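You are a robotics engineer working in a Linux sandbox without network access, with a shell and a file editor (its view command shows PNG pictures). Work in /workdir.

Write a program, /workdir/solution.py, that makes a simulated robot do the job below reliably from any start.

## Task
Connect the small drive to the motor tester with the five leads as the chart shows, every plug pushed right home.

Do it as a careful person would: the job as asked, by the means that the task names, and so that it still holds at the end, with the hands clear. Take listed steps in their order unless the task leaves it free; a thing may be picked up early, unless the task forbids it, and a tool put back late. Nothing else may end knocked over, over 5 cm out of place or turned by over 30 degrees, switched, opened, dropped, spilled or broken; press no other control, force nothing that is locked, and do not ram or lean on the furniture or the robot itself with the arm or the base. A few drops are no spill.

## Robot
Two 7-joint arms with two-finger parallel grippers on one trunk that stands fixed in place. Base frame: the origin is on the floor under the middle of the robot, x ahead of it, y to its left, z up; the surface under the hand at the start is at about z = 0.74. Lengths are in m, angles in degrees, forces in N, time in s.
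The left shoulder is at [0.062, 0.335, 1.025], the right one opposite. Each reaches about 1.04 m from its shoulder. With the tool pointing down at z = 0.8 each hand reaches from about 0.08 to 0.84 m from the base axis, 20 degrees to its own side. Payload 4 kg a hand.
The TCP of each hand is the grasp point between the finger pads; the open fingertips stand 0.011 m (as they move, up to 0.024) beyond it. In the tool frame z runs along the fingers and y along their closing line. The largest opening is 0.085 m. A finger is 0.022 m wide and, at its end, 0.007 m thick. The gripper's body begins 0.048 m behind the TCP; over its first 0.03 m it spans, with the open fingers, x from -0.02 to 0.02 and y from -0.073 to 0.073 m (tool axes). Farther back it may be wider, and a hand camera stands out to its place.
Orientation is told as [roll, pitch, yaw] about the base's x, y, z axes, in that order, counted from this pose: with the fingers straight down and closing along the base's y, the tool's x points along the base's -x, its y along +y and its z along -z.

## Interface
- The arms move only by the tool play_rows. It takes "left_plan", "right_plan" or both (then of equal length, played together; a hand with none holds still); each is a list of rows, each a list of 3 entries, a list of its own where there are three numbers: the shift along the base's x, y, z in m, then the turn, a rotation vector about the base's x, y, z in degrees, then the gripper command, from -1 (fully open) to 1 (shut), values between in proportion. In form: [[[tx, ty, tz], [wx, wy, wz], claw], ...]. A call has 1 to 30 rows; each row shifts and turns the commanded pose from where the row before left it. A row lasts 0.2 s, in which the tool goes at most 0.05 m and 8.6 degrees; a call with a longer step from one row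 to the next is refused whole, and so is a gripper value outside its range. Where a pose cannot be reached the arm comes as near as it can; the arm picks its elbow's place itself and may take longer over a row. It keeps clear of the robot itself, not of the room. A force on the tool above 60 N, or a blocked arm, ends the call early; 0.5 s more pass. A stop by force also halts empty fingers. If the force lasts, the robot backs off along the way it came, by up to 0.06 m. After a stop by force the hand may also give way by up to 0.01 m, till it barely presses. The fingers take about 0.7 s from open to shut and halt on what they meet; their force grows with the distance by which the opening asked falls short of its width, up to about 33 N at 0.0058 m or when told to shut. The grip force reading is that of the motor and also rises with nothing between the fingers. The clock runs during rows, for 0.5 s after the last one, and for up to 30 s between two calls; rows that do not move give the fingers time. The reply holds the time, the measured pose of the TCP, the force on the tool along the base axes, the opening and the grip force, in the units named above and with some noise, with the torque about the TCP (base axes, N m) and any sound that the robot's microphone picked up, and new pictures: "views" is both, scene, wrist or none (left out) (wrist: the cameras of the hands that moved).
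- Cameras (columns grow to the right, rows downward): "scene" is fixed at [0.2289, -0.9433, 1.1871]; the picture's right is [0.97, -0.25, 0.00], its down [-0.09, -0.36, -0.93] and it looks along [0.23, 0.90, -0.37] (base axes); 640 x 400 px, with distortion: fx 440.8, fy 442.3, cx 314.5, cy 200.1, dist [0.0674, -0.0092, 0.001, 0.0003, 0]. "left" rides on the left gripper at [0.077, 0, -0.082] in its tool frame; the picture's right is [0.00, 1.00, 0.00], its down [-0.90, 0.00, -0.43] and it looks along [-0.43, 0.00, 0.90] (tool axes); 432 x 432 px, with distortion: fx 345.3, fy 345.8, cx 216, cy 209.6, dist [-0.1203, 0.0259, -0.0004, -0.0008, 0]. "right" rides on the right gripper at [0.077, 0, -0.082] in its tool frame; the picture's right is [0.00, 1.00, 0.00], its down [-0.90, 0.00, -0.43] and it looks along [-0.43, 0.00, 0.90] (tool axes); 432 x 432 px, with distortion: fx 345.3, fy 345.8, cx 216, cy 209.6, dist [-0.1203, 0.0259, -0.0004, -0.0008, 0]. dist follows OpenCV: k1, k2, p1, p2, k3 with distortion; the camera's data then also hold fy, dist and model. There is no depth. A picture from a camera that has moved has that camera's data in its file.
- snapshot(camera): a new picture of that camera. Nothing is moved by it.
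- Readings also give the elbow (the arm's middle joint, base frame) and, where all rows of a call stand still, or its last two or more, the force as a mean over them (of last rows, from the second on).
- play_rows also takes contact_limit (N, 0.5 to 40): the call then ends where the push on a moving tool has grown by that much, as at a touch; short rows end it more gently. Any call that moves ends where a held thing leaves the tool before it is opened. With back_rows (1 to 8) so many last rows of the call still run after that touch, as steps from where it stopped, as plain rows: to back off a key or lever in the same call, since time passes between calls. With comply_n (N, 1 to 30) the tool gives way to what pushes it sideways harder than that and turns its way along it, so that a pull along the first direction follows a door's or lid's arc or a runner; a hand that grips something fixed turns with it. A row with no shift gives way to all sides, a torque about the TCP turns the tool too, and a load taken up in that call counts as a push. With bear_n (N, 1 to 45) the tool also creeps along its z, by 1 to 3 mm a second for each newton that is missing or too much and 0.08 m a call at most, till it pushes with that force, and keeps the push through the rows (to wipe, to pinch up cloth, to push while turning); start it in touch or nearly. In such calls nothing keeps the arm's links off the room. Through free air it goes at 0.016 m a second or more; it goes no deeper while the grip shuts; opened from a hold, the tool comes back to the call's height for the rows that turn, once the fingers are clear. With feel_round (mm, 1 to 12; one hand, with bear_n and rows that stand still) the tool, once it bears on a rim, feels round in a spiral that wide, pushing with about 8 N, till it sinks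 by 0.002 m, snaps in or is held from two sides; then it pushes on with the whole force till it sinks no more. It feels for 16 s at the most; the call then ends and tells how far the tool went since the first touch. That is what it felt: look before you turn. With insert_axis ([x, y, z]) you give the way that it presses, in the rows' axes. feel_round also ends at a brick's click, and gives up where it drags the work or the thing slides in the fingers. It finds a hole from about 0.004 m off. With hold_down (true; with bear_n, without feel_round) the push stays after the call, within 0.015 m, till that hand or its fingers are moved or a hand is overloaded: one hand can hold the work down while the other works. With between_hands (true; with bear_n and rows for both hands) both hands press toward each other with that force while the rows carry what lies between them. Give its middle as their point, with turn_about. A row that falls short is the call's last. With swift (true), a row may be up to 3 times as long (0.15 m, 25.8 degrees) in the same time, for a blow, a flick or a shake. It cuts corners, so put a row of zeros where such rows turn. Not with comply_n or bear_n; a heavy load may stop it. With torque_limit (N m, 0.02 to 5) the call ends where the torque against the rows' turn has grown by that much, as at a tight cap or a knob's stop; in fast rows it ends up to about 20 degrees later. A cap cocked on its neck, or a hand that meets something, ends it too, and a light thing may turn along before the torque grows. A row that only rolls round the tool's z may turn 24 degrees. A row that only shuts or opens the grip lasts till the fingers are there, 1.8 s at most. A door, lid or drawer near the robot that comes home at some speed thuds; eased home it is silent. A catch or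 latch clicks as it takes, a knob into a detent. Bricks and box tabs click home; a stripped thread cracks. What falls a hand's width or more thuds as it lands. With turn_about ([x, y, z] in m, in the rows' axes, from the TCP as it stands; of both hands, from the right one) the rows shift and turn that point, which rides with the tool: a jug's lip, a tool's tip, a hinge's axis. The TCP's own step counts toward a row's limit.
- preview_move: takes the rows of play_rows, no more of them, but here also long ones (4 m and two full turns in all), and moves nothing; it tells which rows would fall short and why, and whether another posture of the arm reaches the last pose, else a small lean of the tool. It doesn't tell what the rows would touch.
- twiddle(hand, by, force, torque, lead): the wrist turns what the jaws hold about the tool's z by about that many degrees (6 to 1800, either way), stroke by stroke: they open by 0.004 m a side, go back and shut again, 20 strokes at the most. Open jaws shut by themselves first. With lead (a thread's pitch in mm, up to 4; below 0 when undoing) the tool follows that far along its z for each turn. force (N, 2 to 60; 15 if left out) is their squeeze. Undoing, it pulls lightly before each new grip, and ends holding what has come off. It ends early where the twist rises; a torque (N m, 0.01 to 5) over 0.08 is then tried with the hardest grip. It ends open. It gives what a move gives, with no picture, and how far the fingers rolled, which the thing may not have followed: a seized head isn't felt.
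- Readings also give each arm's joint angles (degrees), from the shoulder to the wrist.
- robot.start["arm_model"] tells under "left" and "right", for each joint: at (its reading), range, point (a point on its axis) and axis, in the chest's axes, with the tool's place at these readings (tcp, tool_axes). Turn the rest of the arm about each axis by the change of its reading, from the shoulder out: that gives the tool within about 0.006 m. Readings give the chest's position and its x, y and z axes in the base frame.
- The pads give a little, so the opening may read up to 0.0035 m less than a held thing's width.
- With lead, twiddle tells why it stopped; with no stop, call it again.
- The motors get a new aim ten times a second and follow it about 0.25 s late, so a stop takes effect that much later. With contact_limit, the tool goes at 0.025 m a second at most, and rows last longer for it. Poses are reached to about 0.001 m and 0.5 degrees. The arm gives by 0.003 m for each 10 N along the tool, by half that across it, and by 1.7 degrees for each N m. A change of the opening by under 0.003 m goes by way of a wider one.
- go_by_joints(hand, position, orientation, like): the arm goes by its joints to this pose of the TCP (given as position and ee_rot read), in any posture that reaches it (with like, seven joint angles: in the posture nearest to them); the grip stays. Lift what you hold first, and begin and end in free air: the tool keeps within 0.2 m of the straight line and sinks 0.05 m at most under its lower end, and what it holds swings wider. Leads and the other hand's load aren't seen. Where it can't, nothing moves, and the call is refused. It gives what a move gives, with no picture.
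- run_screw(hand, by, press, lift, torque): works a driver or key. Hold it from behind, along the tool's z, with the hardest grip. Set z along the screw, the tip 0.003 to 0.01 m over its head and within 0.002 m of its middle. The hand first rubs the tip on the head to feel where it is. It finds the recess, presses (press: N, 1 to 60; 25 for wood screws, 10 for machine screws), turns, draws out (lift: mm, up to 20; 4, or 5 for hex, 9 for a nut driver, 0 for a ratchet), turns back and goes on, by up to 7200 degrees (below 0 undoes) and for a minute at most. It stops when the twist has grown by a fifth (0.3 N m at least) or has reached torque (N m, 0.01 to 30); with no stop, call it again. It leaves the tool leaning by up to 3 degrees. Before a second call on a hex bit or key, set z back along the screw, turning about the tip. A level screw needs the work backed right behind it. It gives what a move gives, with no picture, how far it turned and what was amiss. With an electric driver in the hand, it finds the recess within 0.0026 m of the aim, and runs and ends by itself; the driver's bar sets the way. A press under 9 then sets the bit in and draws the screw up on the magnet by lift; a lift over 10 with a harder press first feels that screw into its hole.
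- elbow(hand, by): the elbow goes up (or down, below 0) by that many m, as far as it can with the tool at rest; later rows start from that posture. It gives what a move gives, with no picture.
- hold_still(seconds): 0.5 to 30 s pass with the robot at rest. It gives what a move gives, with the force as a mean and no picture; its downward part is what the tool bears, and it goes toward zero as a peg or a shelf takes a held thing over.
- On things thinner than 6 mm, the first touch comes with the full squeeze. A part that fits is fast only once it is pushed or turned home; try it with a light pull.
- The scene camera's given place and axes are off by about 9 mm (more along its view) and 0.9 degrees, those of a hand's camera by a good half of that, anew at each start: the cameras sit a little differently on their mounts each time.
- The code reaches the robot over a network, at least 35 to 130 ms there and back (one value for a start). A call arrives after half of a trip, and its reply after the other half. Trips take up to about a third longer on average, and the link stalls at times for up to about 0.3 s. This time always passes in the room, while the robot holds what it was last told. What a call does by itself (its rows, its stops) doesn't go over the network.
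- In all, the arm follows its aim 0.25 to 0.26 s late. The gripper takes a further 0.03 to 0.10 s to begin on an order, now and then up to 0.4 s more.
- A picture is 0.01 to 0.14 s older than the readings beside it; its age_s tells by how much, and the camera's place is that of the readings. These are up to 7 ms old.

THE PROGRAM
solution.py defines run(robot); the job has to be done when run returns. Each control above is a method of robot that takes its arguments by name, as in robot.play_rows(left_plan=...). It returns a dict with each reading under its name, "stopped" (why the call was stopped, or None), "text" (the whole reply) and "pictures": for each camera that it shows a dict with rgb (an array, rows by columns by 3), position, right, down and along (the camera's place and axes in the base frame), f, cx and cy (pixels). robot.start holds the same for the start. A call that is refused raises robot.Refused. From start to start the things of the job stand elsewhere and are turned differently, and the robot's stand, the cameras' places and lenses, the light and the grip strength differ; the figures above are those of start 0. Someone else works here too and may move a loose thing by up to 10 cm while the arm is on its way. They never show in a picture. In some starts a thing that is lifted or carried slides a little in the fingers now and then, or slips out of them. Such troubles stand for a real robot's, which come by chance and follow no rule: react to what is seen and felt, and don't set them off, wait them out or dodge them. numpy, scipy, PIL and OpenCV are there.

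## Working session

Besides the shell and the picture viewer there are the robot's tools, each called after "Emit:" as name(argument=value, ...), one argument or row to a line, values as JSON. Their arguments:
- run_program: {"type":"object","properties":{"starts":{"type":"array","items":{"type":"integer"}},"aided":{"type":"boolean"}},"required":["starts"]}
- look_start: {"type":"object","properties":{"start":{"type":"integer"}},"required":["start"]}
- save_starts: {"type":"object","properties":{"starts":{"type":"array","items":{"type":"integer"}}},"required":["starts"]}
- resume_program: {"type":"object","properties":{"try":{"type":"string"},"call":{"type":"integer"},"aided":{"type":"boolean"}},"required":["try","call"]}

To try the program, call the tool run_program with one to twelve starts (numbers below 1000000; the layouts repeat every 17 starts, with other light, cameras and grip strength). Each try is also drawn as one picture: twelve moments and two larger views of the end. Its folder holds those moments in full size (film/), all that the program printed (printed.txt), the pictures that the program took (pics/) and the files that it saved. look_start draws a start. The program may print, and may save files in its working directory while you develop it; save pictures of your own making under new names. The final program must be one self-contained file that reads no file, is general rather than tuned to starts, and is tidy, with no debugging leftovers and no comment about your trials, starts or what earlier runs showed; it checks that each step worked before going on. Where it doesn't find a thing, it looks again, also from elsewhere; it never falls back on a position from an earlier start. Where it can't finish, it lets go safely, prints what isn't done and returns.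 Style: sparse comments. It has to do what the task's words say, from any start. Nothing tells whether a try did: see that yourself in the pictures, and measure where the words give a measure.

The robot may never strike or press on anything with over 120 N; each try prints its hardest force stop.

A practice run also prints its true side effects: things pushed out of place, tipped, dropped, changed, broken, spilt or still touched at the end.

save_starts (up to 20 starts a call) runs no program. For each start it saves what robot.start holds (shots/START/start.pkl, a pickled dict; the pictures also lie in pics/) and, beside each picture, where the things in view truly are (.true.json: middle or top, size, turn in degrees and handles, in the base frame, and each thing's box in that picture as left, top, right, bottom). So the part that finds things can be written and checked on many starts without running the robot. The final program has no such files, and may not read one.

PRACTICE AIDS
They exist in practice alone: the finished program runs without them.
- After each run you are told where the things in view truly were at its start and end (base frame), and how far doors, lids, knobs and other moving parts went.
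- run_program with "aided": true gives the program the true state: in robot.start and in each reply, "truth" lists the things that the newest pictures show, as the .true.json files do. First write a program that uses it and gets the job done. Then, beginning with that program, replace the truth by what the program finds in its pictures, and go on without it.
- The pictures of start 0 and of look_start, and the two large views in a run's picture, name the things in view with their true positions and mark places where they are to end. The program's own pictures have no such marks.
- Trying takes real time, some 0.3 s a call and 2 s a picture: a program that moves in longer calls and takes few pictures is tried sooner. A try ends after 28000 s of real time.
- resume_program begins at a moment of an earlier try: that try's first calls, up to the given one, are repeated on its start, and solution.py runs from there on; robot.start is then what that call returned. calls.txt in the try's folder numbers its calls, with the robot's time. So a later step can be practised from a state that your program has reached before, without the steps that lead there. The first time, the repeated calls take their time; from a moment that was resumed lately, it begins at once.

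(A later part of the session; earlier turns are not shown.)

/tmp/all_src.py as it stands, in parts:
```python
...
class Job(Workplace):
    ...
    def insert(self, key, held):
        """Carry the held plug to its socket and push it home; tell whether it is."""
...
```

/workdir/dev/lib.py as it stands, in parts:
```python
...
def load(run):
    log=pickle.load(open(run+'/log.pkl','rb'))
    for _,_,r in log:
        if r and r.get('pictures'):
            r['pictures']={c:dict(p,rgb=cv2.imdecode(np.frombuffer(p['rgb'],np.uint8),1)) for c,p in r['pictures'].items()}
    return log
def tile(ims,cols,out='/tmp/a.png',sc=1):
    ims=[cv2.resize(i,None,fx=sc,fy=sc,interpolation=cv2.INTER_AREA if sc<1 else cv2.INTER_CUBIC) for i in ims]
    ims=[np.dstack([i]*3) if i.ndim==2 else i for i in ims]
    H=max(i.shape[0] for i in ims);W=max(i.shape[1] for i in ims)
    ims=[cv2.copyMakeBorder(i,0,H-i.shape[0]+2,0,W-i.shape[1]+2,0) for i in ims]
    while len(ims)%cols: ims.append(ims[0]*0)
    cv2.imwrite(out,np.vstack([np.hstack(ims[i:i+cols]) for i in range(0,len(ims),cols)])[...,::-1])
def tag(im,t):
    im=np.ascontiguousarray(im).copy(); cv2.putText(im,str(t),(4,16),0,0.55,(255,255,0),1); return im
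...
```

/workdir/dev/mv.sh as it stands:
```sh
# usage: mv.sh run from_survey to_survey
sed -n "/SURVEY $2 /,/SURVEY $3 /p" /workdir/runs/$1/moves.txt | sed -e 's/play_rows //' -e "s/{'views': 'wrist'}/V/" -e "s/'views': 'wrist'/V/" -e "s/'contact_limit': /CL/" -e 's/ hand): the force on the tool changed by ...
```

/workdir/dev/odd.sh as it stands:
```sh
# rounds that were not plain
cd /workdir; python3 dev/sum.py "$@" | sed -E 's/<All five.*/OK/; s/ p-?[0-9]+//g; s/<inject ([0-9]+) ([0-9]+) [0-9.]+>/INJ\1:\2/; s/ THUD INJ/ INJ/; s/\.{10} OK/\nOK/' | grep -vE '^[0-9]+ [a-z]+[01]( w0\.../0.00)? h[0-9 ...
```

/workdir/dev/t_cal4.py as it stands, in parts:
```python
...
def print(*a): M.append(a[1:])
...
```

Emit:
run_program(
  starts=[108,117,106,114,113,118,116,105,103,115,104,109],
  aided=true,
)

```text
start 108: the program ran to its end; ended at 640 s after 296 calls; force stops 0; side effects: none; picture: runs/020_start108/film.png
truly, at the start (base frame, m): blue lead middle [0.334, 0.004, 0.743]; blue plug middle [0.322, 0.286, 0.747], turned 2.0 degrees; blue plug middle [0.346, -0.278, 0.747], turned -178.0 degrees; white lead middle [0.542, -0.092, 0.744]; white plug middle [0.585, 0.181, 0.747], turned 3.0 degrees; white plug middle [0.469, -0.36, 0.747], turned 169.0 degrees; red lead middle [0.514, 0.133, 0.746]; red plug middle [0.508, 0.412, 0.747], turned -5.0 degrees; red plug middle [0.574, -0.142, 0.748], turned -170.0 degrees; green lead middle [0.517, 0.081, 0.743]; green plug middle [0.584, 0.352, 0.747], turned -8.0 degrees; green plug middle [0.483, -0.191, 0.747], turned -170.0 degrees; yellow lead middle [0.52, 0.071, 0.747]; yellow plug middle [0.484, 0.35, 0.747], turned 5.0 degrees; yellow plug middle [0.554, -0.205, 0.748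], turned 176.0 degrees
truly, at the end (base frame, m): blue lead middle [0.458, 0.073, 0.77]; blue plug middle [0.596, 0.2, 0.796], turned -90.0 degrees; blue plug middle [0.596, -0.055, 0.796], turned -90.0 degrees; white lead middle [0.467, -0.04, 0.763]; white plug middle [0.593, 0.11, 0.796], turned -90.0 degrees; white plug middle [0.594, -0.19, 0.796], turned -90.0 degrees; red lead middle [0.494, 0.097, 0.765]; red plug middle [0.596, 0.29, 0.796], turned -90.0 degrees; red plug middle [0.596, -0.1, 0.796], turned -90.0 degrees; green lead middle [0.451, 0.074, 0.765]; green plug middle [0.596, 0.155, 0.796], turned -90.0 degrees; green plug middle [0.596, -0.01, 0.796], turned -90.0 degrees; yellow lead middle [0.488, 0.05, 0.772]; yellow plug middle [0.596, 0.245, 0.796], turned -90.0 degrees; yellow plug middle [0.596, -0.145, 0.796], turned -90.0 degrees
All five leads are connected as the chart shows, and every plug is home.

start 117: the program ran to its end; ended at 618 s after 299 calls; force stops 0; side effects: none; picture: runs/020_start117/film.png
truly, at the start (base frame, m): blue lead middle [0.474, -0.011, 0.744]; blue plug middle [0.426, 0.266, 0.747], turned 10.0 degrees; blue plug middle [0.519, -0.289, 0.748], turned -175.0 degrees; white lead middle [0.54, -0.066, 0.743]; white plug middle [0.596, 0.206, 0.747], turned -10.0 degrees; white plug middle [0.47, -0.335, 0.747], turned 168.0 degrees; red lead middle [0.505, -0.009, 0.745]; red plug middle [0.487, 0.271, 0.747], turned 4.0 degrees; red plug middle [0.562, -0.283, 0.747], turned -159.0 degrees; green lead middle [0.556, -0.112, 0.75]; green plug middle [0.566, 0.158, 0.748], turned 14.0 degrees; green plug middle [0.551, -0.377, 0.749], turned -151.0 degrees; yellow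 lead middle [0.637, -0.063, 0.743]; yellow plug middle [0.64, 0.219, 0.747], turned -1.0 degrees; yellow plug middle [0.633, -0.345, 0.747], turned 179.0 degrees
truly, at the end (base frame, m): blue lead middle [0.516, -0.103, 0.765]; blue plug middle [0.646, 0.05, 0.796], turned -90.0 degrees; blue plug middle [0.646, -0.205, 0.796], turned -90.0 degrees; white lead middle [0.535, -0.158, 0.764]; white plug middle [0.643, -0.039, 0.796], turned -91.0 degrees; white plug middle [0.643, -0.34, 0.796], turned -90.0 degrees; red lead middle [0.54, -0.059, 0.765]; red plug middle [0.646, 0.14, 0.796], turned -90.0 degrees; red plug middle [0.646, -0.25, 0.796], turned -90.0 degrees; green lead middle [0.505, -0.108, 0.768]; green plug middle [0.646, 0.005, 0.796], turned -90.0 degrees; green plug middle [0.646, -0.16, 0.796], turned -90.0 degrees; yellow lead middle [0.543, -0.1, 0.765]; yellow plug middle [0.646, 0.095, 0.796], turned -90.0 degrees; yellow plug middle [0.646, -0.295, 0.796], turned -90.0 degrees
All five leads are connected as the chart shows, and every plug is home.

start 106: the program ran to its end; ended at 751 s after 345 calls; force stops 0; side effects: none; picture: runs/020_start106/film.png
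truly, at the start (base frame, m): blue lead middle [0.24, 0.005, 0.743]; blue plug middle [0.234, 0.287, 0.747], turned 1.0 degrees; blue plug middle [0.245, -0.277, 0.747], turned -179.0 degrees; white lead middle [0.31, 0.163, 0.743]; white plug middle [0.3, 0.442, 0.747], turned 2.0 degrees; white plug middle [0.32, -0.117, 0.747], turned -178.0 degrees; red lead middle [0.44, -0.051, 0.743]; red plug middle [0.465, 0.229, 0.747], turned -5.0 degrees; red plug middle [0.419, -0.331, 0.747], turned 176.0 degrees; green lead middle [0.449, -0.043, 0.744]; green plug middle [0.403, 0.235, 0.747], turned 7.0 degrees; green plug middle [0.49, -0.321, 0.747], turned -175.0 degrees; yellow lead middle [0.38, 0.09, 0.743]; yellow plug middle [0.389, 0.371, 0.747], turned -2.0 degrees; yellow plug middle [0.371, -0.192, 0.747], turned 178.0 degrees; wiring chart middle [0.793, 0.05, 0.963], turned -90.0 degrees
truly, at the end (base frame, m): blue lead middle [0.358, 0.074, 0.769]; blue plug middle [0.496, 0.2, 0.796], turned -90.0 degrees; blue plug middle [0.496, -0.055, 0.796], turned -90.0 degrees; white lead middle [0.365, -0.034, 0.771]; white plug middle [0.493, 0.11, 0.796], turned -90.0 degrees; white plug middle [0.494, -0.19, 0.796], turned -90.0 degrees; red lead middle [0.393, 0.087, 0.771]; red plug middle [0.496, 0.29, 0.796], turned 91.0 degrees; red plug middle [0.496, -0.1, 0.796], turned -90.0 degrees; green lead middle [0.356, 0.043, 0.764]; green plug middle [0.496, 0.155, 0.796], turned -91.0 degrees; green plug middle [0.496, -0.01, 0.796], turned -90.0 degrees; yellow lead middle [0.391, 0.053, 0.766]; yellow plug middle [0.496, 0.245, 0.796], turned -90.0 degrees; yellow plug middle [0.496, -0.145, 0.796], turned -90.0 degrees
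All five leads are connected as the chart shows, and every plug is home.

start 114: the program ran to its end; ended at 628 s after 288 calls; force stops 0; side effects: none; picture: runs/020_start114/film.png
truly, at the start (base frame, m): blue lead middle [0.321, -0.05, 0.743]; blue plug middle [0.324, 0.232, 0.747], turned -1.0 degrees; blue plug middle [0.318, -0.332, 0.747], turned 179.0 degrees; white lead middle [0.344, -0.131, 0.743]; white plug middle [0.352, 0.148, 0.747], turned -2.0 degrees; white plug middle [0.336, -0.41, 0.747], turned 178.0 degrees; red lead middle [0.392, 0.051, 0.743]; red plug middle [0.392, 0.333, 0.747], turned 0.0 degrees; red plug middle [0.393, -0.231, 0.747], turned -180.0 degrees; green lead middle [0.487, -0.063, 0.743]; green plug middle [0.443, 0.214, 0.747], turned 10.0 degrees; green plug middle [0.546, -0.337, 0.747], turned -173.0 degrees; yellow lead middle [0.536, 0.054, 0.744]; yellow plug middle [0.59, 0.331, 0.747], turned -12.0 degrees; yellow plug middle [0.462, -0.217, 0.748], turned 160.0 degrees
truly, at the end (base frame, m): blue lead middle [0.409, -0.027, 0.766]; blue plug middle [0.546, 0.1, 0.795], turned -90.0 degrees; blue plug middle [0.546, -0.155, 0.796], turned -90.0 degrees; white lead middle [0.417, -0.138, 0.764]; white plug middle [0.543, 0.01, 0.795], turned -90.0 degrees; white plug middle [0.544, -0.29, 0.796], turned -90.0 degrees; red lead middle [0.441, -0.004, 0.769]; red plug middle [0.546, 0.19, 0.796], turned -90.0 degrees; red plug middle [0.546, -0.2, 0.796], turned -90.0 degrees; green lead middle [0.46, -0.043, 0.765]; green plug middle [0.546, 0.055, 0.796], turned 89.0 degrees; green plug middle [0.546, -0.11, 0.796], turned -90.0 degrees; yellow lead middle [0.449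, -0.048, 0.771]; yellow plug middle [0.546, 0.145, 0.796], turned -90.0 degrees; yellow plug middle [0.546, -0.245, 0.796], turned 90.0 degrees
All five leads are connected as the chart shows, and every plug is home.

start 113: the program ran to its end; ended at 499 s after 257 calls; force stops 0; side effects: none; picture: runs/020_start113/film.png
truly, at the start (base frame, m): blue lead middle [0.328, -0.027, 0.743]; blue plug middle [0.326, 0.255, 0.747], turned 0.0 degrees; blue plug middle [0.33, -0.309, 0.747], turned -180.0 degrees; white lead middle [0.421, 0.0, 0.743]; white plug middle [0.431, 0.279, 0.747], turned -2.0 degrees; white plug middle [0.411, -0.28, 0.747], turned 178.0 degrees; red lead middle [0.402, 0.087, 0.743]; red plug middle [0.427, 0.368, 0.747], turned -6.0 degrees; red plug middle [0.38, -0.195, 0.747], turned 175.0 degrees; green lead middle [0.537, -0.131, 0.743]; green plug middle [0.496, 0.148, 0.747], turned 8.0 degrees; green plug middle [0.578, -0.409, 0.747], turned -174.0 degrees; yellow lead middle [0.547, 0.015, 0.744]; yellow plug middle [0.559, 0.297, 0.747], turned -3.0 degrees; yellow plug middle [0.509, -0.263, 0.748], turned 163.0 degrees; wiring chart middle [0.893, -0.05, 0.963], turned -90.0 degrees
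truly, at the end (base frame, m): blue lead middle [0.458, -0.023, 0.768]; blue plug middle [0.596, 0.1, 0.796], turned -90.0 degrees; blue plug middle [0.596, -0.155, 0.796], turned -90.0 degrees; white lead middle [0.464, -0.138, 0.77]; white plug middle [0.593, 0.01, 0.796], turned -90.0 degrees; white plug middle [0.593, -0.29, 0.795], turned -90.0 degrees; red lead middle [0.49, -0.005, 0.765]; red plug middle [0.596, 0.19, 0.796], turned -90.0 degrees; red plug middle [0.596, -0.2, 0.796], turned -90.0 degrees; green lead middle [0.461, -0.062, 0.767]; green plug middle [0.596, 0.055, 0.796], turned 139.0 degrees; green plug middle [0.596, -0.11, 0.796], turned -90.0 degrees; yellow lead middle [0.492, -0.053, 0.765]; yellow plug middle [0.596, 0.145, 0.796], turned -90.0 degrees; yellow plug middle [0.596, -0.245, 0.796], turned -90.0 degrees
All five leads are connected as the chart shows, and every plug is home.

start 118: the program ran to its end; ended at 525 s after 265 calls; force stops 0; side effects: none; picture: runs/020_start118/film.png
truly, at the start (base frame, m): blue lead middle [0.391, 0.088, 0.743]; blue plug middle [0.439, 0.366, 0.747], turned -10.0 degrees; blue plug middle [0.343, -0.19, 0.747], turned 170.0 degrees; white lead middle [0.484, 0.1, 0.743]; white plug middle [0.492, 0.372, 0.747], turned 15.0 degrees; white plug middle [0.468, -0.17, 0.747], turned -165.0 degrees; red lead middle [0.511, -0.105, 0.743]; red plug middle [0.592, 0.165, 0.747], turned -16.0 degrees; red plug middle [0.448, -0.379, 0.747], turned 173.0 degrees; green lead middle [0.472, -0.049, 0.746]; green plug middle [0.465, 0.232, 0.747], turned -7.0 degrees; green plug middle [0.501, -0.329, 0.747], turned -178.0 degrees; yellow lead middle [0.556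, 0.079, 0.745]; yellow plug middle [0.593, 0.359, 0.747], turned -7.0 degrees; yellow plug middle [0.516, -0.2, 0.747], turned 172.0 degrees
truly, at the end (base frame, m): blue lead middle [0.458, 0.027, 0.768]; blue plug middle [0.596, 0.15, 0.796], turned -90.0 degrees; blue plug middle [0.596, -0.105, 0.795], turned -90.0 degrees; white lead middle [0.482, -0.062, 0.767]; white plug middle [0.593, 0.06, 0.795], turned -90.0 degrees; white plug middle [0.593, -0.239, 0.796], turned -90.0 degrees; red lead middle [0.492, 0.038, 0.765]; red plug middle [0.596, 0.24, 0.796], turned -90.0 degrees; red plug middle [0.596, -0.15, 0.796], turned -90.0 degrees; green lead middle [0.458, -0.011, 0.767]; green plug middle [0.596, 0.105, 0.796], turned -91.0 degrees; green plug middle [0.596, -0.06, 0.796], turned -90.0 degrees; yellow lead middle [0.49, 0.003, 0.767]; yellow plug middle [0.596, 0.195, 0.796], turned -90.0 degrees; yellow plug middle [0.596, -0.195, 0.796], turned -89.0 degrees
All five leads are connected as the chart shows, and every plug is home.

start 116: the program ran to its end; ended at 721 s after 335 calls; force stops 0; side effects: none; picture: runs/020_start116/film.png
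truly, at the start (base frame, m): blue lead middle [0.284, 0.023, 0.743]; blue plug middle [0.27, 0.304, 0.747], turned 3.0 degrees; blue plug middle [0.298, -0.259, 0.747], turned -177.0 degrees; white lead middle [0.424, -0.055, 0.744]; white plug middle [0.469, 0.22, 0.748], turned -15.0 degrees; white plug middle [0.387, -0.332, 0.747], turned 172.0 degrees; red lead middle [0.39, 0.108, 0.743]; red plug middle [0.392, 0.39, 0.747], turned 0.0 degrees; red plug middle [0.388, -0.174, 0.747], turned 180.0 degrees; green lead middle [0.545, -0.117, 0.743]; green plug middle [0.547, 0.165, 0.747], turned -1.0 degrees; green plug middle [0.542, -0.399, 0.747], turned 179.0 degrees; yellow lead middle [0.458, 0.02, 0.743]; yellow plug middle [0.451, 0.301, 0.747], turned -6.0 degrees; yellow plug middle [0.466, -0.261, 0.747], turned -179.0 degrees
truly, at the end (base frame, m): blue lead middle [0.416, -0.009, 0.769]; blue plug middle [0.546, 0.15, 0.796], turned -90.0 degrees; blue plug middle [0.546, -0.105, 0.796], turned -90.0 degrees; white lead middle [0.431, -0.064, 0.767]; white plug middle [0.543, 0.06, 0.796], turned -91.0 degrees; white plug middle [0.544, -0.24, 0.796], turned -90.0 degrees; red lead middle [0.44, 0.044, 0.77]; red plug middle [0.546, 0.24, 0.796], turned -90.0 degrees; red plug middle [0.546, -0.15, 0.796], turned -90.0 degrees; green lead middle [0.41, -0.01, 0.77]; green plug middle [0.546, 0.105, 0.796], turned -118.0 degrees; green plug middle [0.546, -0.06, 0.796], turned -90.0 degrees; yellow lead middle [0.439, 0.0, 0.766]; yellow plug middle [0.546, 0.195, 0.796], turned -90.0 degrees; yellow plug middle [0.546, -0.195, 0.796], turned -90.0 degrees
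All five leads are connected as the chart shows, and every plug is home.

start 105: the program ran to its end; ended at 598 s after 288 calls; force stops 0; side effects: none; picture: runs/020_start105/film.png
truly, at the start (base frame, m): blue lead middle [0.424, -0.189, 0.743]; blue plug middle [0.387, 0.091, 0.747], turned 8.0 degrees; blue plug middle [0.461, -0.469, 0.747], turned -172.0 degrees; white lead middle [0.434, -0.01, 0.744]; white plug middle [0.433, 0.27, 0.747], turned 1.0 degrees; white plug middle [0.415, -0.288, 0.748], turned 168.0 degrees; red lead middle [0.586, -0.214, 0.743]; red plug middle [0.637, 0.063, 0.747], turned -2.0 degrees; red plug middle [0.529, -0.489, 0.747], turned 170.0 degrees; green lead middle [0.573, 0.006, 0.744]; green plug middle [0.538, 0.284, 0.747], turned 8.0 degrees; green plug middle [0.643, -0.263, 0.747], turned -167.0 degrees; yellow lead middle [0.568, -0.005, 0.744]; yellow plug middle [0.597, 0.274, 0.747], turned -6.0 degrees; yellow plug middle [0.585, -0.283, 0.748], turned -170.0 degrees
truly, at the end (base frame, m): blue lead middle [0.517, -0.11, 0.768]; blue plug middle [0.646, 0.05, 0.796], turned -90.0 degrees; blue plug middle [0.646, -0.205, 0.796], turned -90.0 degrees; white lead middle [0.522, -0.164, 0.768]; white plug middle [0.643, -0.04, 0.796], turned -90.0 degrees; white plug middle [0.643, -0.34, 0.795], turned -90.0 degrees; red lead middle [0.544, -0.063, 0.765]; red plug middle [0.646, 0.14, 0.796], turned -90.0 degrees; red plug middle [0.646, -0.25, 0.795], turned -90.0 degrees; green lead middle [0.508, -0.108, 0.764]; green plug middle [0.646, 0.005, 0.796], turned -90.0 degrees; green plug middle [0.646, -0.16, 0.796], turned -90.0 degrees; yellow lead middle [0.541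, -0.102, 0.773]; yellow plug middle [0.646, 0.095, 0.796], turned -89.0 degrees; yellow plug middle [0.646, -0.295, 0.796], turned -91.0 degrees
All five leads are connected as the chart shows, and every plug is home.

start 103: the program ran to its end; ended at 642 s after 293 calls; force stops 0; side effects: none; picture: runs/020_start103/film.png
truly, at the start (base frame, m): blue lead middle [0.323, -0.088, 0.743]; blue plug middle [0.31, 0.193, 0.747], turned 1.0 degrees; blue plug middle [0.339, -0.37, 0.747], turned -177.0 degrees; white lead middle [0.291, 0.027, 0.743]; white plug middle [0.303, 0.307, 0.747], turned -3.0 degrees; white plug middle [0.279, -0.252, 0.747], turned 178.0 degrees; red lead middle [0.468, 0.104, 0.743]; red plug middle [0.424, 0.382, 0.747], turned 4.0 degrees; red plug middle [0.516, -0.174, 0.747], turned -171.0 degrees; green lead middle [0.444, 0.007, 0.744]; green plug middle [0.505, 0.277, 0.747], turned -28.0 degrees; green plug middle [0.435, -0.274, 0.747], turned 179.0 degrees; yellow lead middle [0.523, -0.068, 0.743]; yellow plug middle [0.517, 0.214, 0.747], turned 1.0 degrees; yellow plug middle [0.529, -0.35, 0.747], turned -179.0 degrees
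truly, at the end (base frame, m): blue lead middle [0.408, 0.022, 0.77]; blue plug middle [0.546, 0.15, 0.796], turned -90.0 degrees; blue plug middle [0.546, -0.105, 0.796], turned -90.0 degrees; white lead middle [0.415, -0.088, 0.769]; white plug middle [0.543, 0.06, 0.796], turned -90.0 degrees; white plug middle [0.544, -0.24, 0.796], turned -90.0 degrees; red lead middle [0.439, 0.045, 0.769]; red plug middle [0.546, 0.24, 0.796], turned -90.0 degrees; red plug middle [0.546, -0.15, 0.796], turned -90.0 degrees; green lead middle [0.402, 0.018, 0.764]; green plug middle [0.546, 0.105, 0.796], turned -90.0 degrees; green plug middle [0.546, -0.06, 0.796], turned -90.0 degrees; yellow lead middle [0.44, -0.001, 0.767]; yellow plug middle [0.546, 0.195, 0.796], turned -89.0 degrees; yellow plug middle [0.546, -0.195, 0.796], turned -90.0 degrees
All five leads are connected as the chart shows, and every plug is home.

start 115: the program ran to its end; ended at 745 s after 336 calls; force stops 0; side effects: none; picture: runs/020_start115/film.png
truly, at the start (base frame, m): blue lead middle [0.376, 0.107, 0.743]; blue plug middle [0.383, 0.389, 0.747], turned -2.0 degrees; blue plug middle [0.368, -0.175, 0.747], turned 178.0 degrees; white lead middle [0.433, -0.098, 0.743]; white plug middle [0.454, 0.18, 0.747], turned -5.0 degrees; white plug middle [0.412, -0.377, 0.747], turned 175.0 degrees; red lead middle [0.487, 0.086, 0.744]; red plug middle [0.509, 0.366, 0.747], turned -7.0 degrees; red plug middle [0.46, -0.194, 0.747], turned 165.0 degrees; green lead middle [0.554, -0.083, 0.743]; green plug middle [0.594, 0.195, 0.747], turned -9.0 degrees; green plug middle [0.504, -0.36, 0.747], turned 172.0 degrees; yellow lead middle [0.504, 0.082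, 0.745]; yellow plug middle [0.455, 0.36, 0.747], turned 9.0 degrees; yellow plug middle [0.559, -0.194, 0.748], turned -161.0 degrees
truly, at the end (base frame, m): blue lead middle [0.459, 0.032, 0.772]; blue plug middle [0.596, 0.15, 0.796], turned -90.0 degrees; blue plug middle [0.596, -0.105, 0.796], turned -90.0 degrees; white lead middle [0.467, -0.088, 0.764]; white plug middle [0.593, 0.06, 0.795], turned -90.0 degrees; white plug middle [0.593, -0.24, 0.795], turned -90.0 degrees; red lead middle [0.493, 0.047, 0.763]; red plug middle [0.596, 0.24, 0.796], turned -90.0 degrees; red plug middle [0.596, -0.15, 0.796], turned -90.0 degrees; green lead middle [0.502, 0.069, 0.771]; green plug middle [0.596, 0.105, 0.796], turned -90.0 degrees; green plug middle [0.596, -0.06, 0.796], turned 90.0 degrees; yellow lead middle [0.499, 0.006, 0.766]; yellow plug middle [0.596, 0.195, 0.796], turned -10.0 degrees; yellow plug middle [0.596, -0.195, 0.796], turned -130.0 degrees
All five leads are connected as the chart shows, and every plug is home.

start 104: the program ran to its end; ended at 547 s after 274 calls; force stops 0; side effects: none; picture: runs/020_start104/film.png
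truly, at the start (base frame, m): blue lead middle [0.35, -0.024, 0.743]; blue plug middle [0.365, 0.258, 0.747], turned -3.0 degrees; blue plug middle [0.335, -0.305, 0.747], turned 177.0 degrees; white lead middle [0.457, -0.234, 0.743]; white plug middle [0.439, 0.045, 0.747], turned 5.0 degrees; white plug middle [0.486, -0.512, 0.747], turned -174.0 degrees; red lead middle [0.408, -0.032, 0.743]; red plug middle [0.404, 0.248, 0.747], turned 7.0 degrees; red plug middle [0.434, -0.306, 0.747], turned -159.0 degrees; green lead middle [0.585, -0.009, 0.743]; green plug middle [0.605, 0.273, 0.747], turned -4.0 degrees; green plug middle [0.565, -0.29, 0.747], turned 176.0 degrees; yellow lead middle [0.509, -0.136, 0.744]; yellow plug middle [0.566, 0.14, 0.747], turned -12.0 degrees; yellow plug middle [0.449, -0.411, 0.748], turned 166.0 degrees
truly, at the end (base frame, m): blue lead middle [0.458, -0.07, 0.768]; blue plug middle [0.596, 0.05, 0.796], turned -90.0 degrees; blue plug middle [0.596, -0.205, 0.796], turned -90.0 degrees; white lead middle [0.467, -0.183, 0.764]; white plug middle [0.593, -0.04, 0.796], turned -90.0 degrees; white plug middle [0.594, -0.34, 0.796], turned -90.0 degrees; red lead middle [0.489, -0.056, 0.773]; red plug middle [0.596, 0.14, 0.796], turned -90.0 degrees; red plug middle [0.596, -0.25, 0.796], turned -90.0 degrees; green lead middle [0.465, -0.11, 0.764]; green plug middle [0.596, 0.005, 0.796], turned -90.0 degrees; green plug middle [0.596, -0.16, 0.796], turned -89.0 degrees; yellow lead middle [0.492, -0.1, 0.765]; yellow plug middle [0.596, 0.095, 0.796], turned -90.0 degrees; yellow plug middle [0.596, -0.295, 0.796], turned -90.0 degrees
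All five leads are connected as the chart shows, and every plug is home.

start 109: the program ran to its end; ended at 626 s after 289 calls; force stops 0; side effects: none; picture: runs/020_start109/film.png
truly, at the start (base frame, m): blue lead middle [0.402, -0.092, 0.743]; blue plug middle [0.404, 0.19, 0.747], turned 0.0 degrees; blue plug middle [0.399, -0.374, 0.747], turned 180.0 degrees; white lead middle [0.381, 0.002, 0.743]; white plug middle [0.375, 0.281, 0.747], turned 1.0 degrees; white plug middle [0.386, -0.278, 0.747], turned -179.0 degrees; red lead middle [0.584, 0.013, 0.743]; red plug middle [0.557, 0.294, 0.747], turned 6.0 degrees; red plug middle [0.611, -0.268, 0.747], turned -174.0 degrees; green lead middle [0.623, -0.16, 0.743]; green plug middle [0.622, 0.122, 0.747], turned 0.0 degrees; green plug middle [0.625, -0.442, 0.747], turned -180.0 degrees; yellow lead middle [0.64, -0.069, 0.743]; yellow plug middle [0.63, 0.213, 0.747], turned 2.0 degrees; yellow plug middle [0.65, -0.351, 0.747], turned -178.0 degrees
truly, at the end (base frame, m): blue lead middle [0.508, -0.077, 0.771]; blue plug middle [0.646, 0.05, 0.796], turned -90.0 degrees; blue plug middle [0.646, -0.205, 0.796], turned -90.0 degrees; white lead middle [0.514, -0.186, 0.774]; white plug middle [0.643, -0.04, 0.796], turned -90.0 degrees; white plug middle [0.644, -0.34, 0.796], turned -90.0 degrees; red lead middle [0.541, -0.053, 0.766]; red plug middle [0.646, 0.14, 0.796], turned -90.0 degrees; red plug middle [0.646, -0.25, 0.796], turned -90.0 degrees; green lead middle [0.502, -0.086, 0.765]; green plug middle [0.646, 0.005, 0.796], turned -91.0 degrees; green plug middle [0.646, -0.16, 0.796], turned -90.0 degrees; yellow lead middle [0.542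, -0.096, 0.766]; yellow plug middle [0.646, 0.095, 0.796], turned -90.0 degrees; yellow plug middle [0.646, -0.295, 0.796], turned -90.0 degrees
All five leads are connected as the chart shows, and every plug is home.
```

```bash
cd /workdir && sh dev/odd.sh runs/020*
```

```text
== runs/020_start103 | 3 red1 DRAG 2.5 | OK | 
== runs/020_start104 | OK | 
== runs/020_start105 | 2 red0 DRAG 2.0 | 10 yellow1 h0.69/22.3 d7.3 * s-2.6 | OK | 
== runs/020_start106 | 7 red0 DRAG 2.8 | 12 green0 w0.15/0.00 <pick failed -0.0006 0.0028 0.0038 0.7799> | 17 miss blue 0 | 18 miss blue 0 | OK | 
== runs/020_start108 | 1 yellow1 DRAG 3.6 | OK | 
== runs/020_start109 | 2 green0 DRAG 2.6 | OK | 
== runs/020_start113 | 2 yellow0 DRAG 2.8 | OK | 
== runs/020_start114 | 2 yellow0 DRAG 7.4 | 3 yellow0 DRAG 2.1 | 5 miss  BAD green 0 0.4288 0.1562 0.7468 yellow1 h0.85/1.0 d6.1 * s-2.2 | 7 miss  BAD green 0 0.3898 0.1252 0.7468 red1 h0.88/2.7 d6.6 * s-2.2 | 10 white0 h0.79/2.1 d7.4 * s-1.9... cbinf cw0.9 | 11 white1 h0.70/1.8 d1.6 d9.4 * s-2.4... cbinf cw0.9 | 12 blue1 h0.86/1.8 d5.5 * s-1.1... cbinf cw0.8 | 13 blue0 h0.76/4.1 d3.1 * d17.7 s-1.7.... cw1.0..... OK | 
== runs/020_start115 | 1 yellow1 DRAG 2.6 | 7 green1 w0.01/0.00 h0.71/11.9 | 15 white1 <pick failed -0.0014 0.0067 0.0 0.8809> | OK | 
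== runs/020_start116 | 4 green0 DRAG 2.1 | 7 white0 w0.17/0.00 <pick failed -4.7925e-05 0.0050 0.0 0.8806> | 11 white0 DRAG 3.8 | 12 white0 w0.13/0.00 h0.78/10.9 | 13 red0 h0.70/14.3 d7.4 * s-2.1 | OK | 
== runs/020_start117 | 1 miss blue 1 | 2 miss blue 1 | 3 miss  BAD blue 1  0.5085 -0.2025  0.7467 white0 DRAG 2.9 | 5 yellow0 DRAG 3.1 | 7 green0 DRAG 3.8 | 15 yellow1 DRAG 4.6 | OK | 
== runs/020_start118 | 1 red0 DRAG 2.8 | OK | 
```

```bash
cd /workdir && cat > dev/maps.py <<'EOF'
import sys,cv2,numpy as np
sys.path.insert(0,'/workdir/dev')
from lib import *
ims=[]
for a in sys.argv[1:]:
    run,ns=a.split(':')
    for n in ns.split(','):
        im=cv2.imread(f'runs/{run}/map{int(n):02d}.png')[...,::-1]
        ims.append(tag(im[70:480,130:-130],f'{run} {n}'))
tile(ims,2,sc=0.7)
EOF
python3 dev/maps.py 020_start114:2,5,7,10,11,13 020_start106:12,17 020_start116:7,11 020_start117:1,15; sed -n "/SURVEY 10 /,/SURVEY 11 /p" runs/020_start114/moves.txt | grep ">>>" | cut -c1-200
```

```text
>>> SURVEY 10 edge 0.316 missing []  
>>> order white0 white1 blue1 blue0 1.19
>>> next ('white', 0) [0.3508 0.1462 0.7468] 90
>>> inspect [1.5 1.5] [1.   1.   0.8  0.81] [err [-0.9 -0.1  2. ] dyaw -0.4 pitch 0.0 tilt 90]
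>>> way_in 0.0 0.0
>>> hold 0.7887323943661971 was [ 0.0028 -0.     -0.0168] 0.04646971716277463 [err [-0.9  0.3  2. ] dyaw -0.3 pitch 0.1 tilt 90] now [err [ 2.1 -0.5 -1.8] dyaw -0.3 pitch -4.1 tilt 90]
>>> slid px 2.1
>>> depth 0.007404605907227678
>>> press -4.302081664814404
>>> press -6.702078571487084
>>> press -11.002875801208654
>>> short -0.0019372370065207836
>>> check ('red', 0) -1.758792093098179e-05
>>> check ('yellow', 0) -7.715265135264287e-05
>>> check ('green', 0) 9.20258401010177e-05
>>> check ('blue', 0) inf
>>> check ('white', 0) 0.0008669255369099799
>>> SURVEY 11 edge 0.316 missing []  
```

View /tmp/a.png

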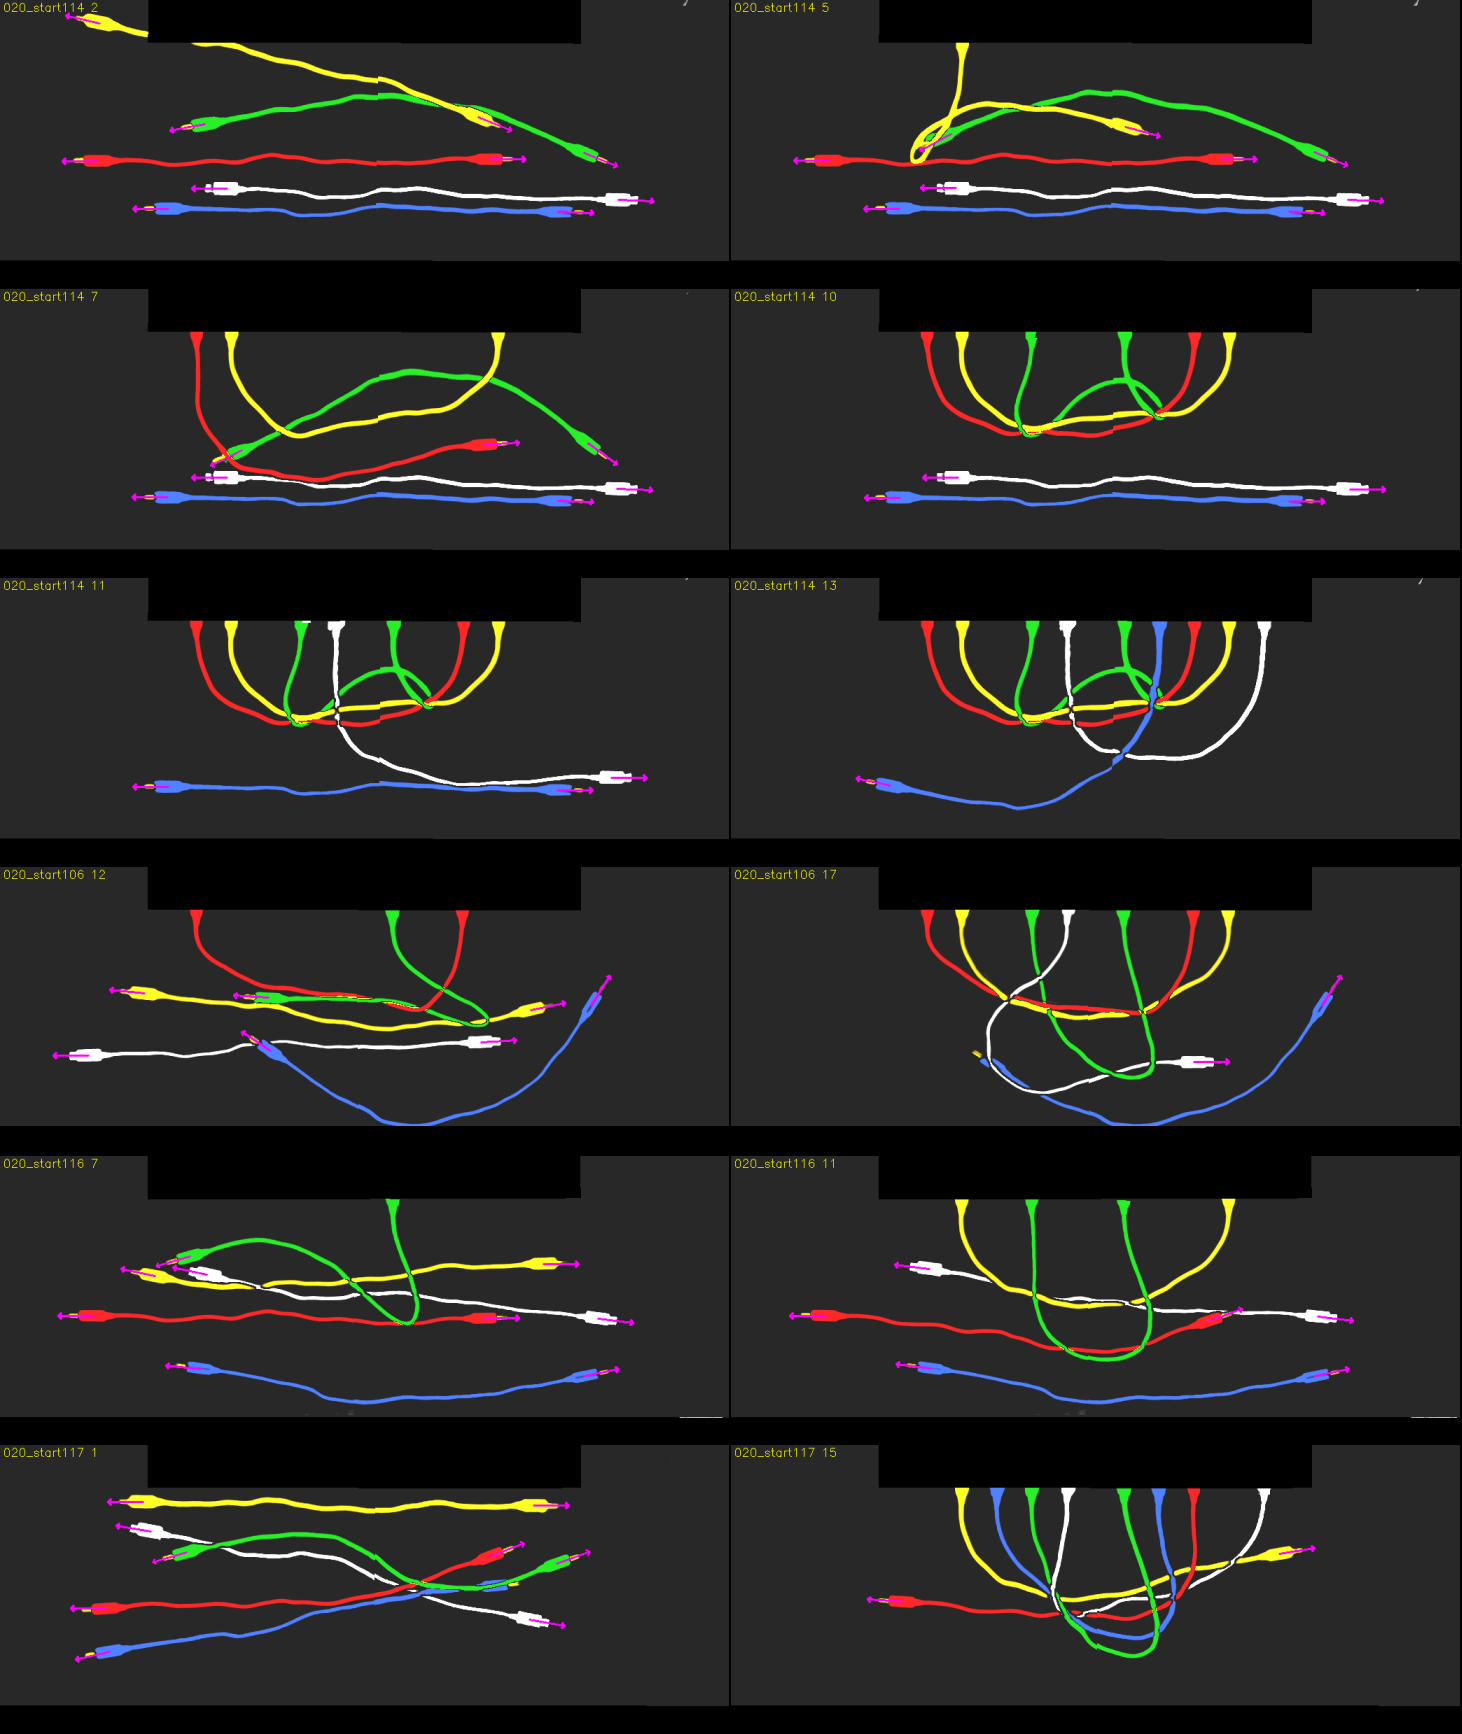

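```bash
cd /workdir && sh dev/mv.sh 020_start114 10 11 170 | sed -n '14,36p'; sh dev/mv.sh 020_start115 15 16 230 | sed -n '8,18p';  sh dev/mv.sh 020_start116 7 8 230 | sed -n '8,18p'; cat > /tmp/v.py <<'EOF'
import sys; sys.path.insert(0,'/workdir/dev')
from lib import *
ims=[]
for run in ('020_start114','020_start103'):
    log=load('runs/'+run)
    P=[(i,r['pictures']['left'],r) for i,(_,_,r) in enumerate(log) if r and 'left' in (r.get('pictures') or {})][-2:]
    for i,p,r in P:
        ims.append(tag(cv2.resize(p['rgb'][::-1,::-1][160:330,190:400],None,fx=3,fy=3,interpolation=cv2.INTER_CUBIC),f'{run} {i}'))
        print([t for t in r['truth'] if t['name']=='white plug'])
tile(ims,2)
EOF
python3 /tmp/v.py
```

```text
191 435.9 (3)  l [0.3512, 0.1461, 0.88] [-0.1, -0.3, 88.9] [0.5, 0.9, -0.4] 0.017 
192 439.3 (8)  l [0.5068, 0.0088, 0.8118] [0.1, 0.0, 0.2] [0.8, 0.4, 0.1] 0.0171 
193 441.1 (4) {CL4, V} l [0.5189, 0.0113, 0.8128] [0.1, 0.1, -0.3] [-0.2, 0.0, -0.4] 0.0171 
>>> hold 0.7887323943661971 was [ 0.0028 -0.     -0.0168] 0.04646971716277463 [err [-0.9  0.3  2. ] dyaw -0.3 pitch 0.1 tilt 90] now [err [ 2.1 -0.5 -1.8] dyaw -0.3 pitch
>>> slid px 2.1
194 442.0 (1) {CL4} l [0.5219, 0.0105, 0.8158] [-0.2, 2.3, -0.3] [0.4, -0.6, -1.2] 0.0171 
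195 443.6 (3) {CL6} l [0.5338, 0.0098, 0.8154] [-0.3, 2.0, 0.1] [-3.6, 0.4, 2.6] 0.0171 
>>> depth 0.007404605907227678
196 446.1 (5) {CL22} l [0.5416, 0.01, 0.8141] [0.1, 2.6, -0.3] [-1.1, 0.4, -0.4] 0.0171 ['heard: snap', 'row 9 (left touch']
197 447.6 (2)  l [0.5414, 0.01, 0.8139] [0.0, 2.2, -0.1] [-4.3, 1.3, -0.8] 0.0171 
>>> press -4.302081664814404
198 449.0 (2)  l [0.5414, 0.01, 0.8139] [0.1, 2.2, -0.2] [-6.7, 1.3, -0.8] 0.0171 
>>> press -6.702078571487084
199 450.4 (2)  l [0.5415, 0.01, 0.814] [0.1, 2.5, -0.2] [-11.0, 1.8, 0.9] 0.0171 
>>> press -11.002875801208654
>>> short -0.0019372370065207836
200 451.2 (1)  l [0.5414, 0.0101, 0.8138] [-0.1, 2.0, -0.2] [-0.1, -1.9, -2.4] 0.0165 
201 452.5 (1)  l [0.5427, 0.0107, 0.8154] [-0.1, 2.0, -0.2] [1.2, 0.3, 0.7] 0.0262 
202 453.7 (1)  l [0.5438, 0.0117, 0.8346] [-0.1, 2.0, -0.2] [-0.3, 0.1, -0.5] 0.0262 
203 454.8 (1)  l [0.5437, 0.0098, 0.8804] [-0.2, 2.0, -0.2] [-0.1, 0.8, -0.1] 0.0262 
204 457.6 (2)  l [0.3681, 0.1893, 1.1503] [0.1, 2.9, 3.2] [0.9, -0.2, -0.7] 0.0851 
205 snapshot None (2)  ['taken']
206 snapshot None (1)  ['taken']
252 590.6 (2)  r [0.4094, -0.3554, 0.8805] [0.2, -0.1, -91.2] [0.8, -0.5, -0.4] 0.0228 
253 591.8 (1)  r [0.4122, -0.3538, 0.7981] [-0.1, -0.1, -91.3] [-0.5, -0.4, -0.8] 0.0228 
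254 593.1 (1) {CL5} r [0.4116, -0.3543, 0.7821] [-0.1, -0.1, -91.3] [-0.4, 0.0, 0.0] 0.0228 
255 594.9 (2) {CL5} r [0.4143, -0.3566, 0.7649] [0.1, 0.2, -91.5] [0.0, 0.0, 0.4] 0.0228 
256 596.0 (2)  r [0.4143, -0.3566, 0.7649] [0.1, 0.2, -91.5] [-0.8, -0.5, -0.4] 0.017 
257 597.6 (3)  r [0.416, -0.3552, 0.8809] [0.2, 0.1, -91.5] [-0.3, 0.5, -0.5] 0.0 
>>> pick failed -0.001425938367836721 0.006755061974179365 0.0 0.8809
258 599.0 (1)  r [0.4162, -0.3552, 0.8807] [0.2, 0.1, -91.5] [0.4, -1.0, -0.1] 0.0262 
259 599.9 (1)  r [0.4161, -0.3547, 0.9048] [0.3, 0.1, -91.5] [0.6, 0.6, 0.0] 0.0262 
260 601.3 (1)  r [0.416, -0.3547, 0.9047] [0.2, 0.1, -91.5] [0.6, -0.6, -0.3] 0.0598 
261 607.2 (5) {CL4} r [0.4143, -0.3573, 1.0401] [0.3, 0.1, -91.5] [0.6, -0.2, 0.5] 0.0598 
90 257.3 (2)  l [0.4462, 0.2173, 0.8807] [-0.2, -0.2, 77.3] [0.1, 1.1, 0.3] 0.0229 
91 258.5 (1)  l [0.4466, 0.2177, 0.7986] [0.1, -0.2, 76.9] [-0.5, 0.3, 0.1] 0.0229 
92 259.5 (1) {CL5} l [0.4465, 0.2167, 0.7866] [0.1, 0.3, 76.9] [0.4, 0.7, 0.4] 0.0229 
93 261.3 (3) {CL5} l [0.4469, 0.2172, 0.7682] [0.0, -0.2, 77.4] [-0.2, -0.2, 1.0] 0.0229 
94 262.5 (4)  l [0.4469, 0.2172, 0.7685] [0.0, -0.2, 77.4] [0.5, -0.4, 1.3] 0.0166 
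95 264.1 (5)  l [0.4469, 0.2171, 0.8806] [-0.1, -0.2, 77.4] [-0.2, 1.2, -0.8] 0.0 
>>> pick failed -4.792594812873339e-05 0.005088321616466992 0.0 0.8806
96 265.4 (1)  l [0.4472, 0.2168, 0.8797] [-0.1, -0.2, 77.4] [0.8, 0.7, 0.4] 0.0261 
97 266.4 (1)  l [0.4481, 0.2167, 0.9053] [-0.1, -0.2, 77.5] [-0.4, -0.2, 0.0] 0.0261 
98 267.8 (1)  l [0.4482, 0.2166, 0.9052] [-0.1, -0.2, 77.4] [0.2, -0.3, -0.1] 0.0603 
99 273.7 (5) {CL4} l [0.4472, 0.2187, 1.0389] [-0.1, -0.2, 77.4] [-0.4, -0.7, 0.4] 0.0603 
[{'name': 'white plug', 'centre': [0.543, 0.01, 0.795], 'size': [0.017, 0.015, 0.059], 'yaw': -90.0, 'tilt': 92, 'foot_top_z': [0.787, 0.804]}, {'name': 'white plug', 'centre': [0.544, -0.29, 0.796], 'size': [0.017, 0.015, 0.059], 'yaw': -90.0, 'tilt': 90, 'foot_top_z': [0.788, 0.804]}]
[{'name': 'white plug', 'centre': [0.543, 0.01, 0.795], 'size': [0.017, 0.015, 0.059], 'yaw': -90.0, 'tilt': 92, 'foot_top_z': [0.787, 0.804]}, {'name': 'white plug', 'centre': [0.544, -0.29, 0.796], 'size': [0.017, 0.015, 0.059], 'yaw': -90.0, 'tilt': 90, 'foot_top_z': [0.788, 0.804]}]
[{'name': 'white plug', 'centre': [0.543, 0.06, 0.796], 'size': [0.017, 0.015, 0.059], 'yaw': -90.0, 'tilt': 90, 'foot_top_z': [0.788, 0.804]}, {'name': 'white plug', 'centre': [0.544, -0.24, 0.796], 'size': [0.017, 0.015, 0.059], 'yaw': -90.0, 'tilt': 91, 'foot_top_z': [0.788, 0.804]}]
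[{'name': 'white plug', 'centre': [0.543, 0.06, 0.796], 'size': [0.017, 0.015, 0.059], 'yaw': -90.0, 'tilt': 90, 'foot_top_z': [0.788, 0.804]}, {'name': 'white plug', 'centre': [0.544, -0.24, 0.796], 'size': [0.017, 0.015, 0.059], 'yaw': -90.0, 'tilt': 91, 'foot_top_z': [0.788, 0.804]}]
```

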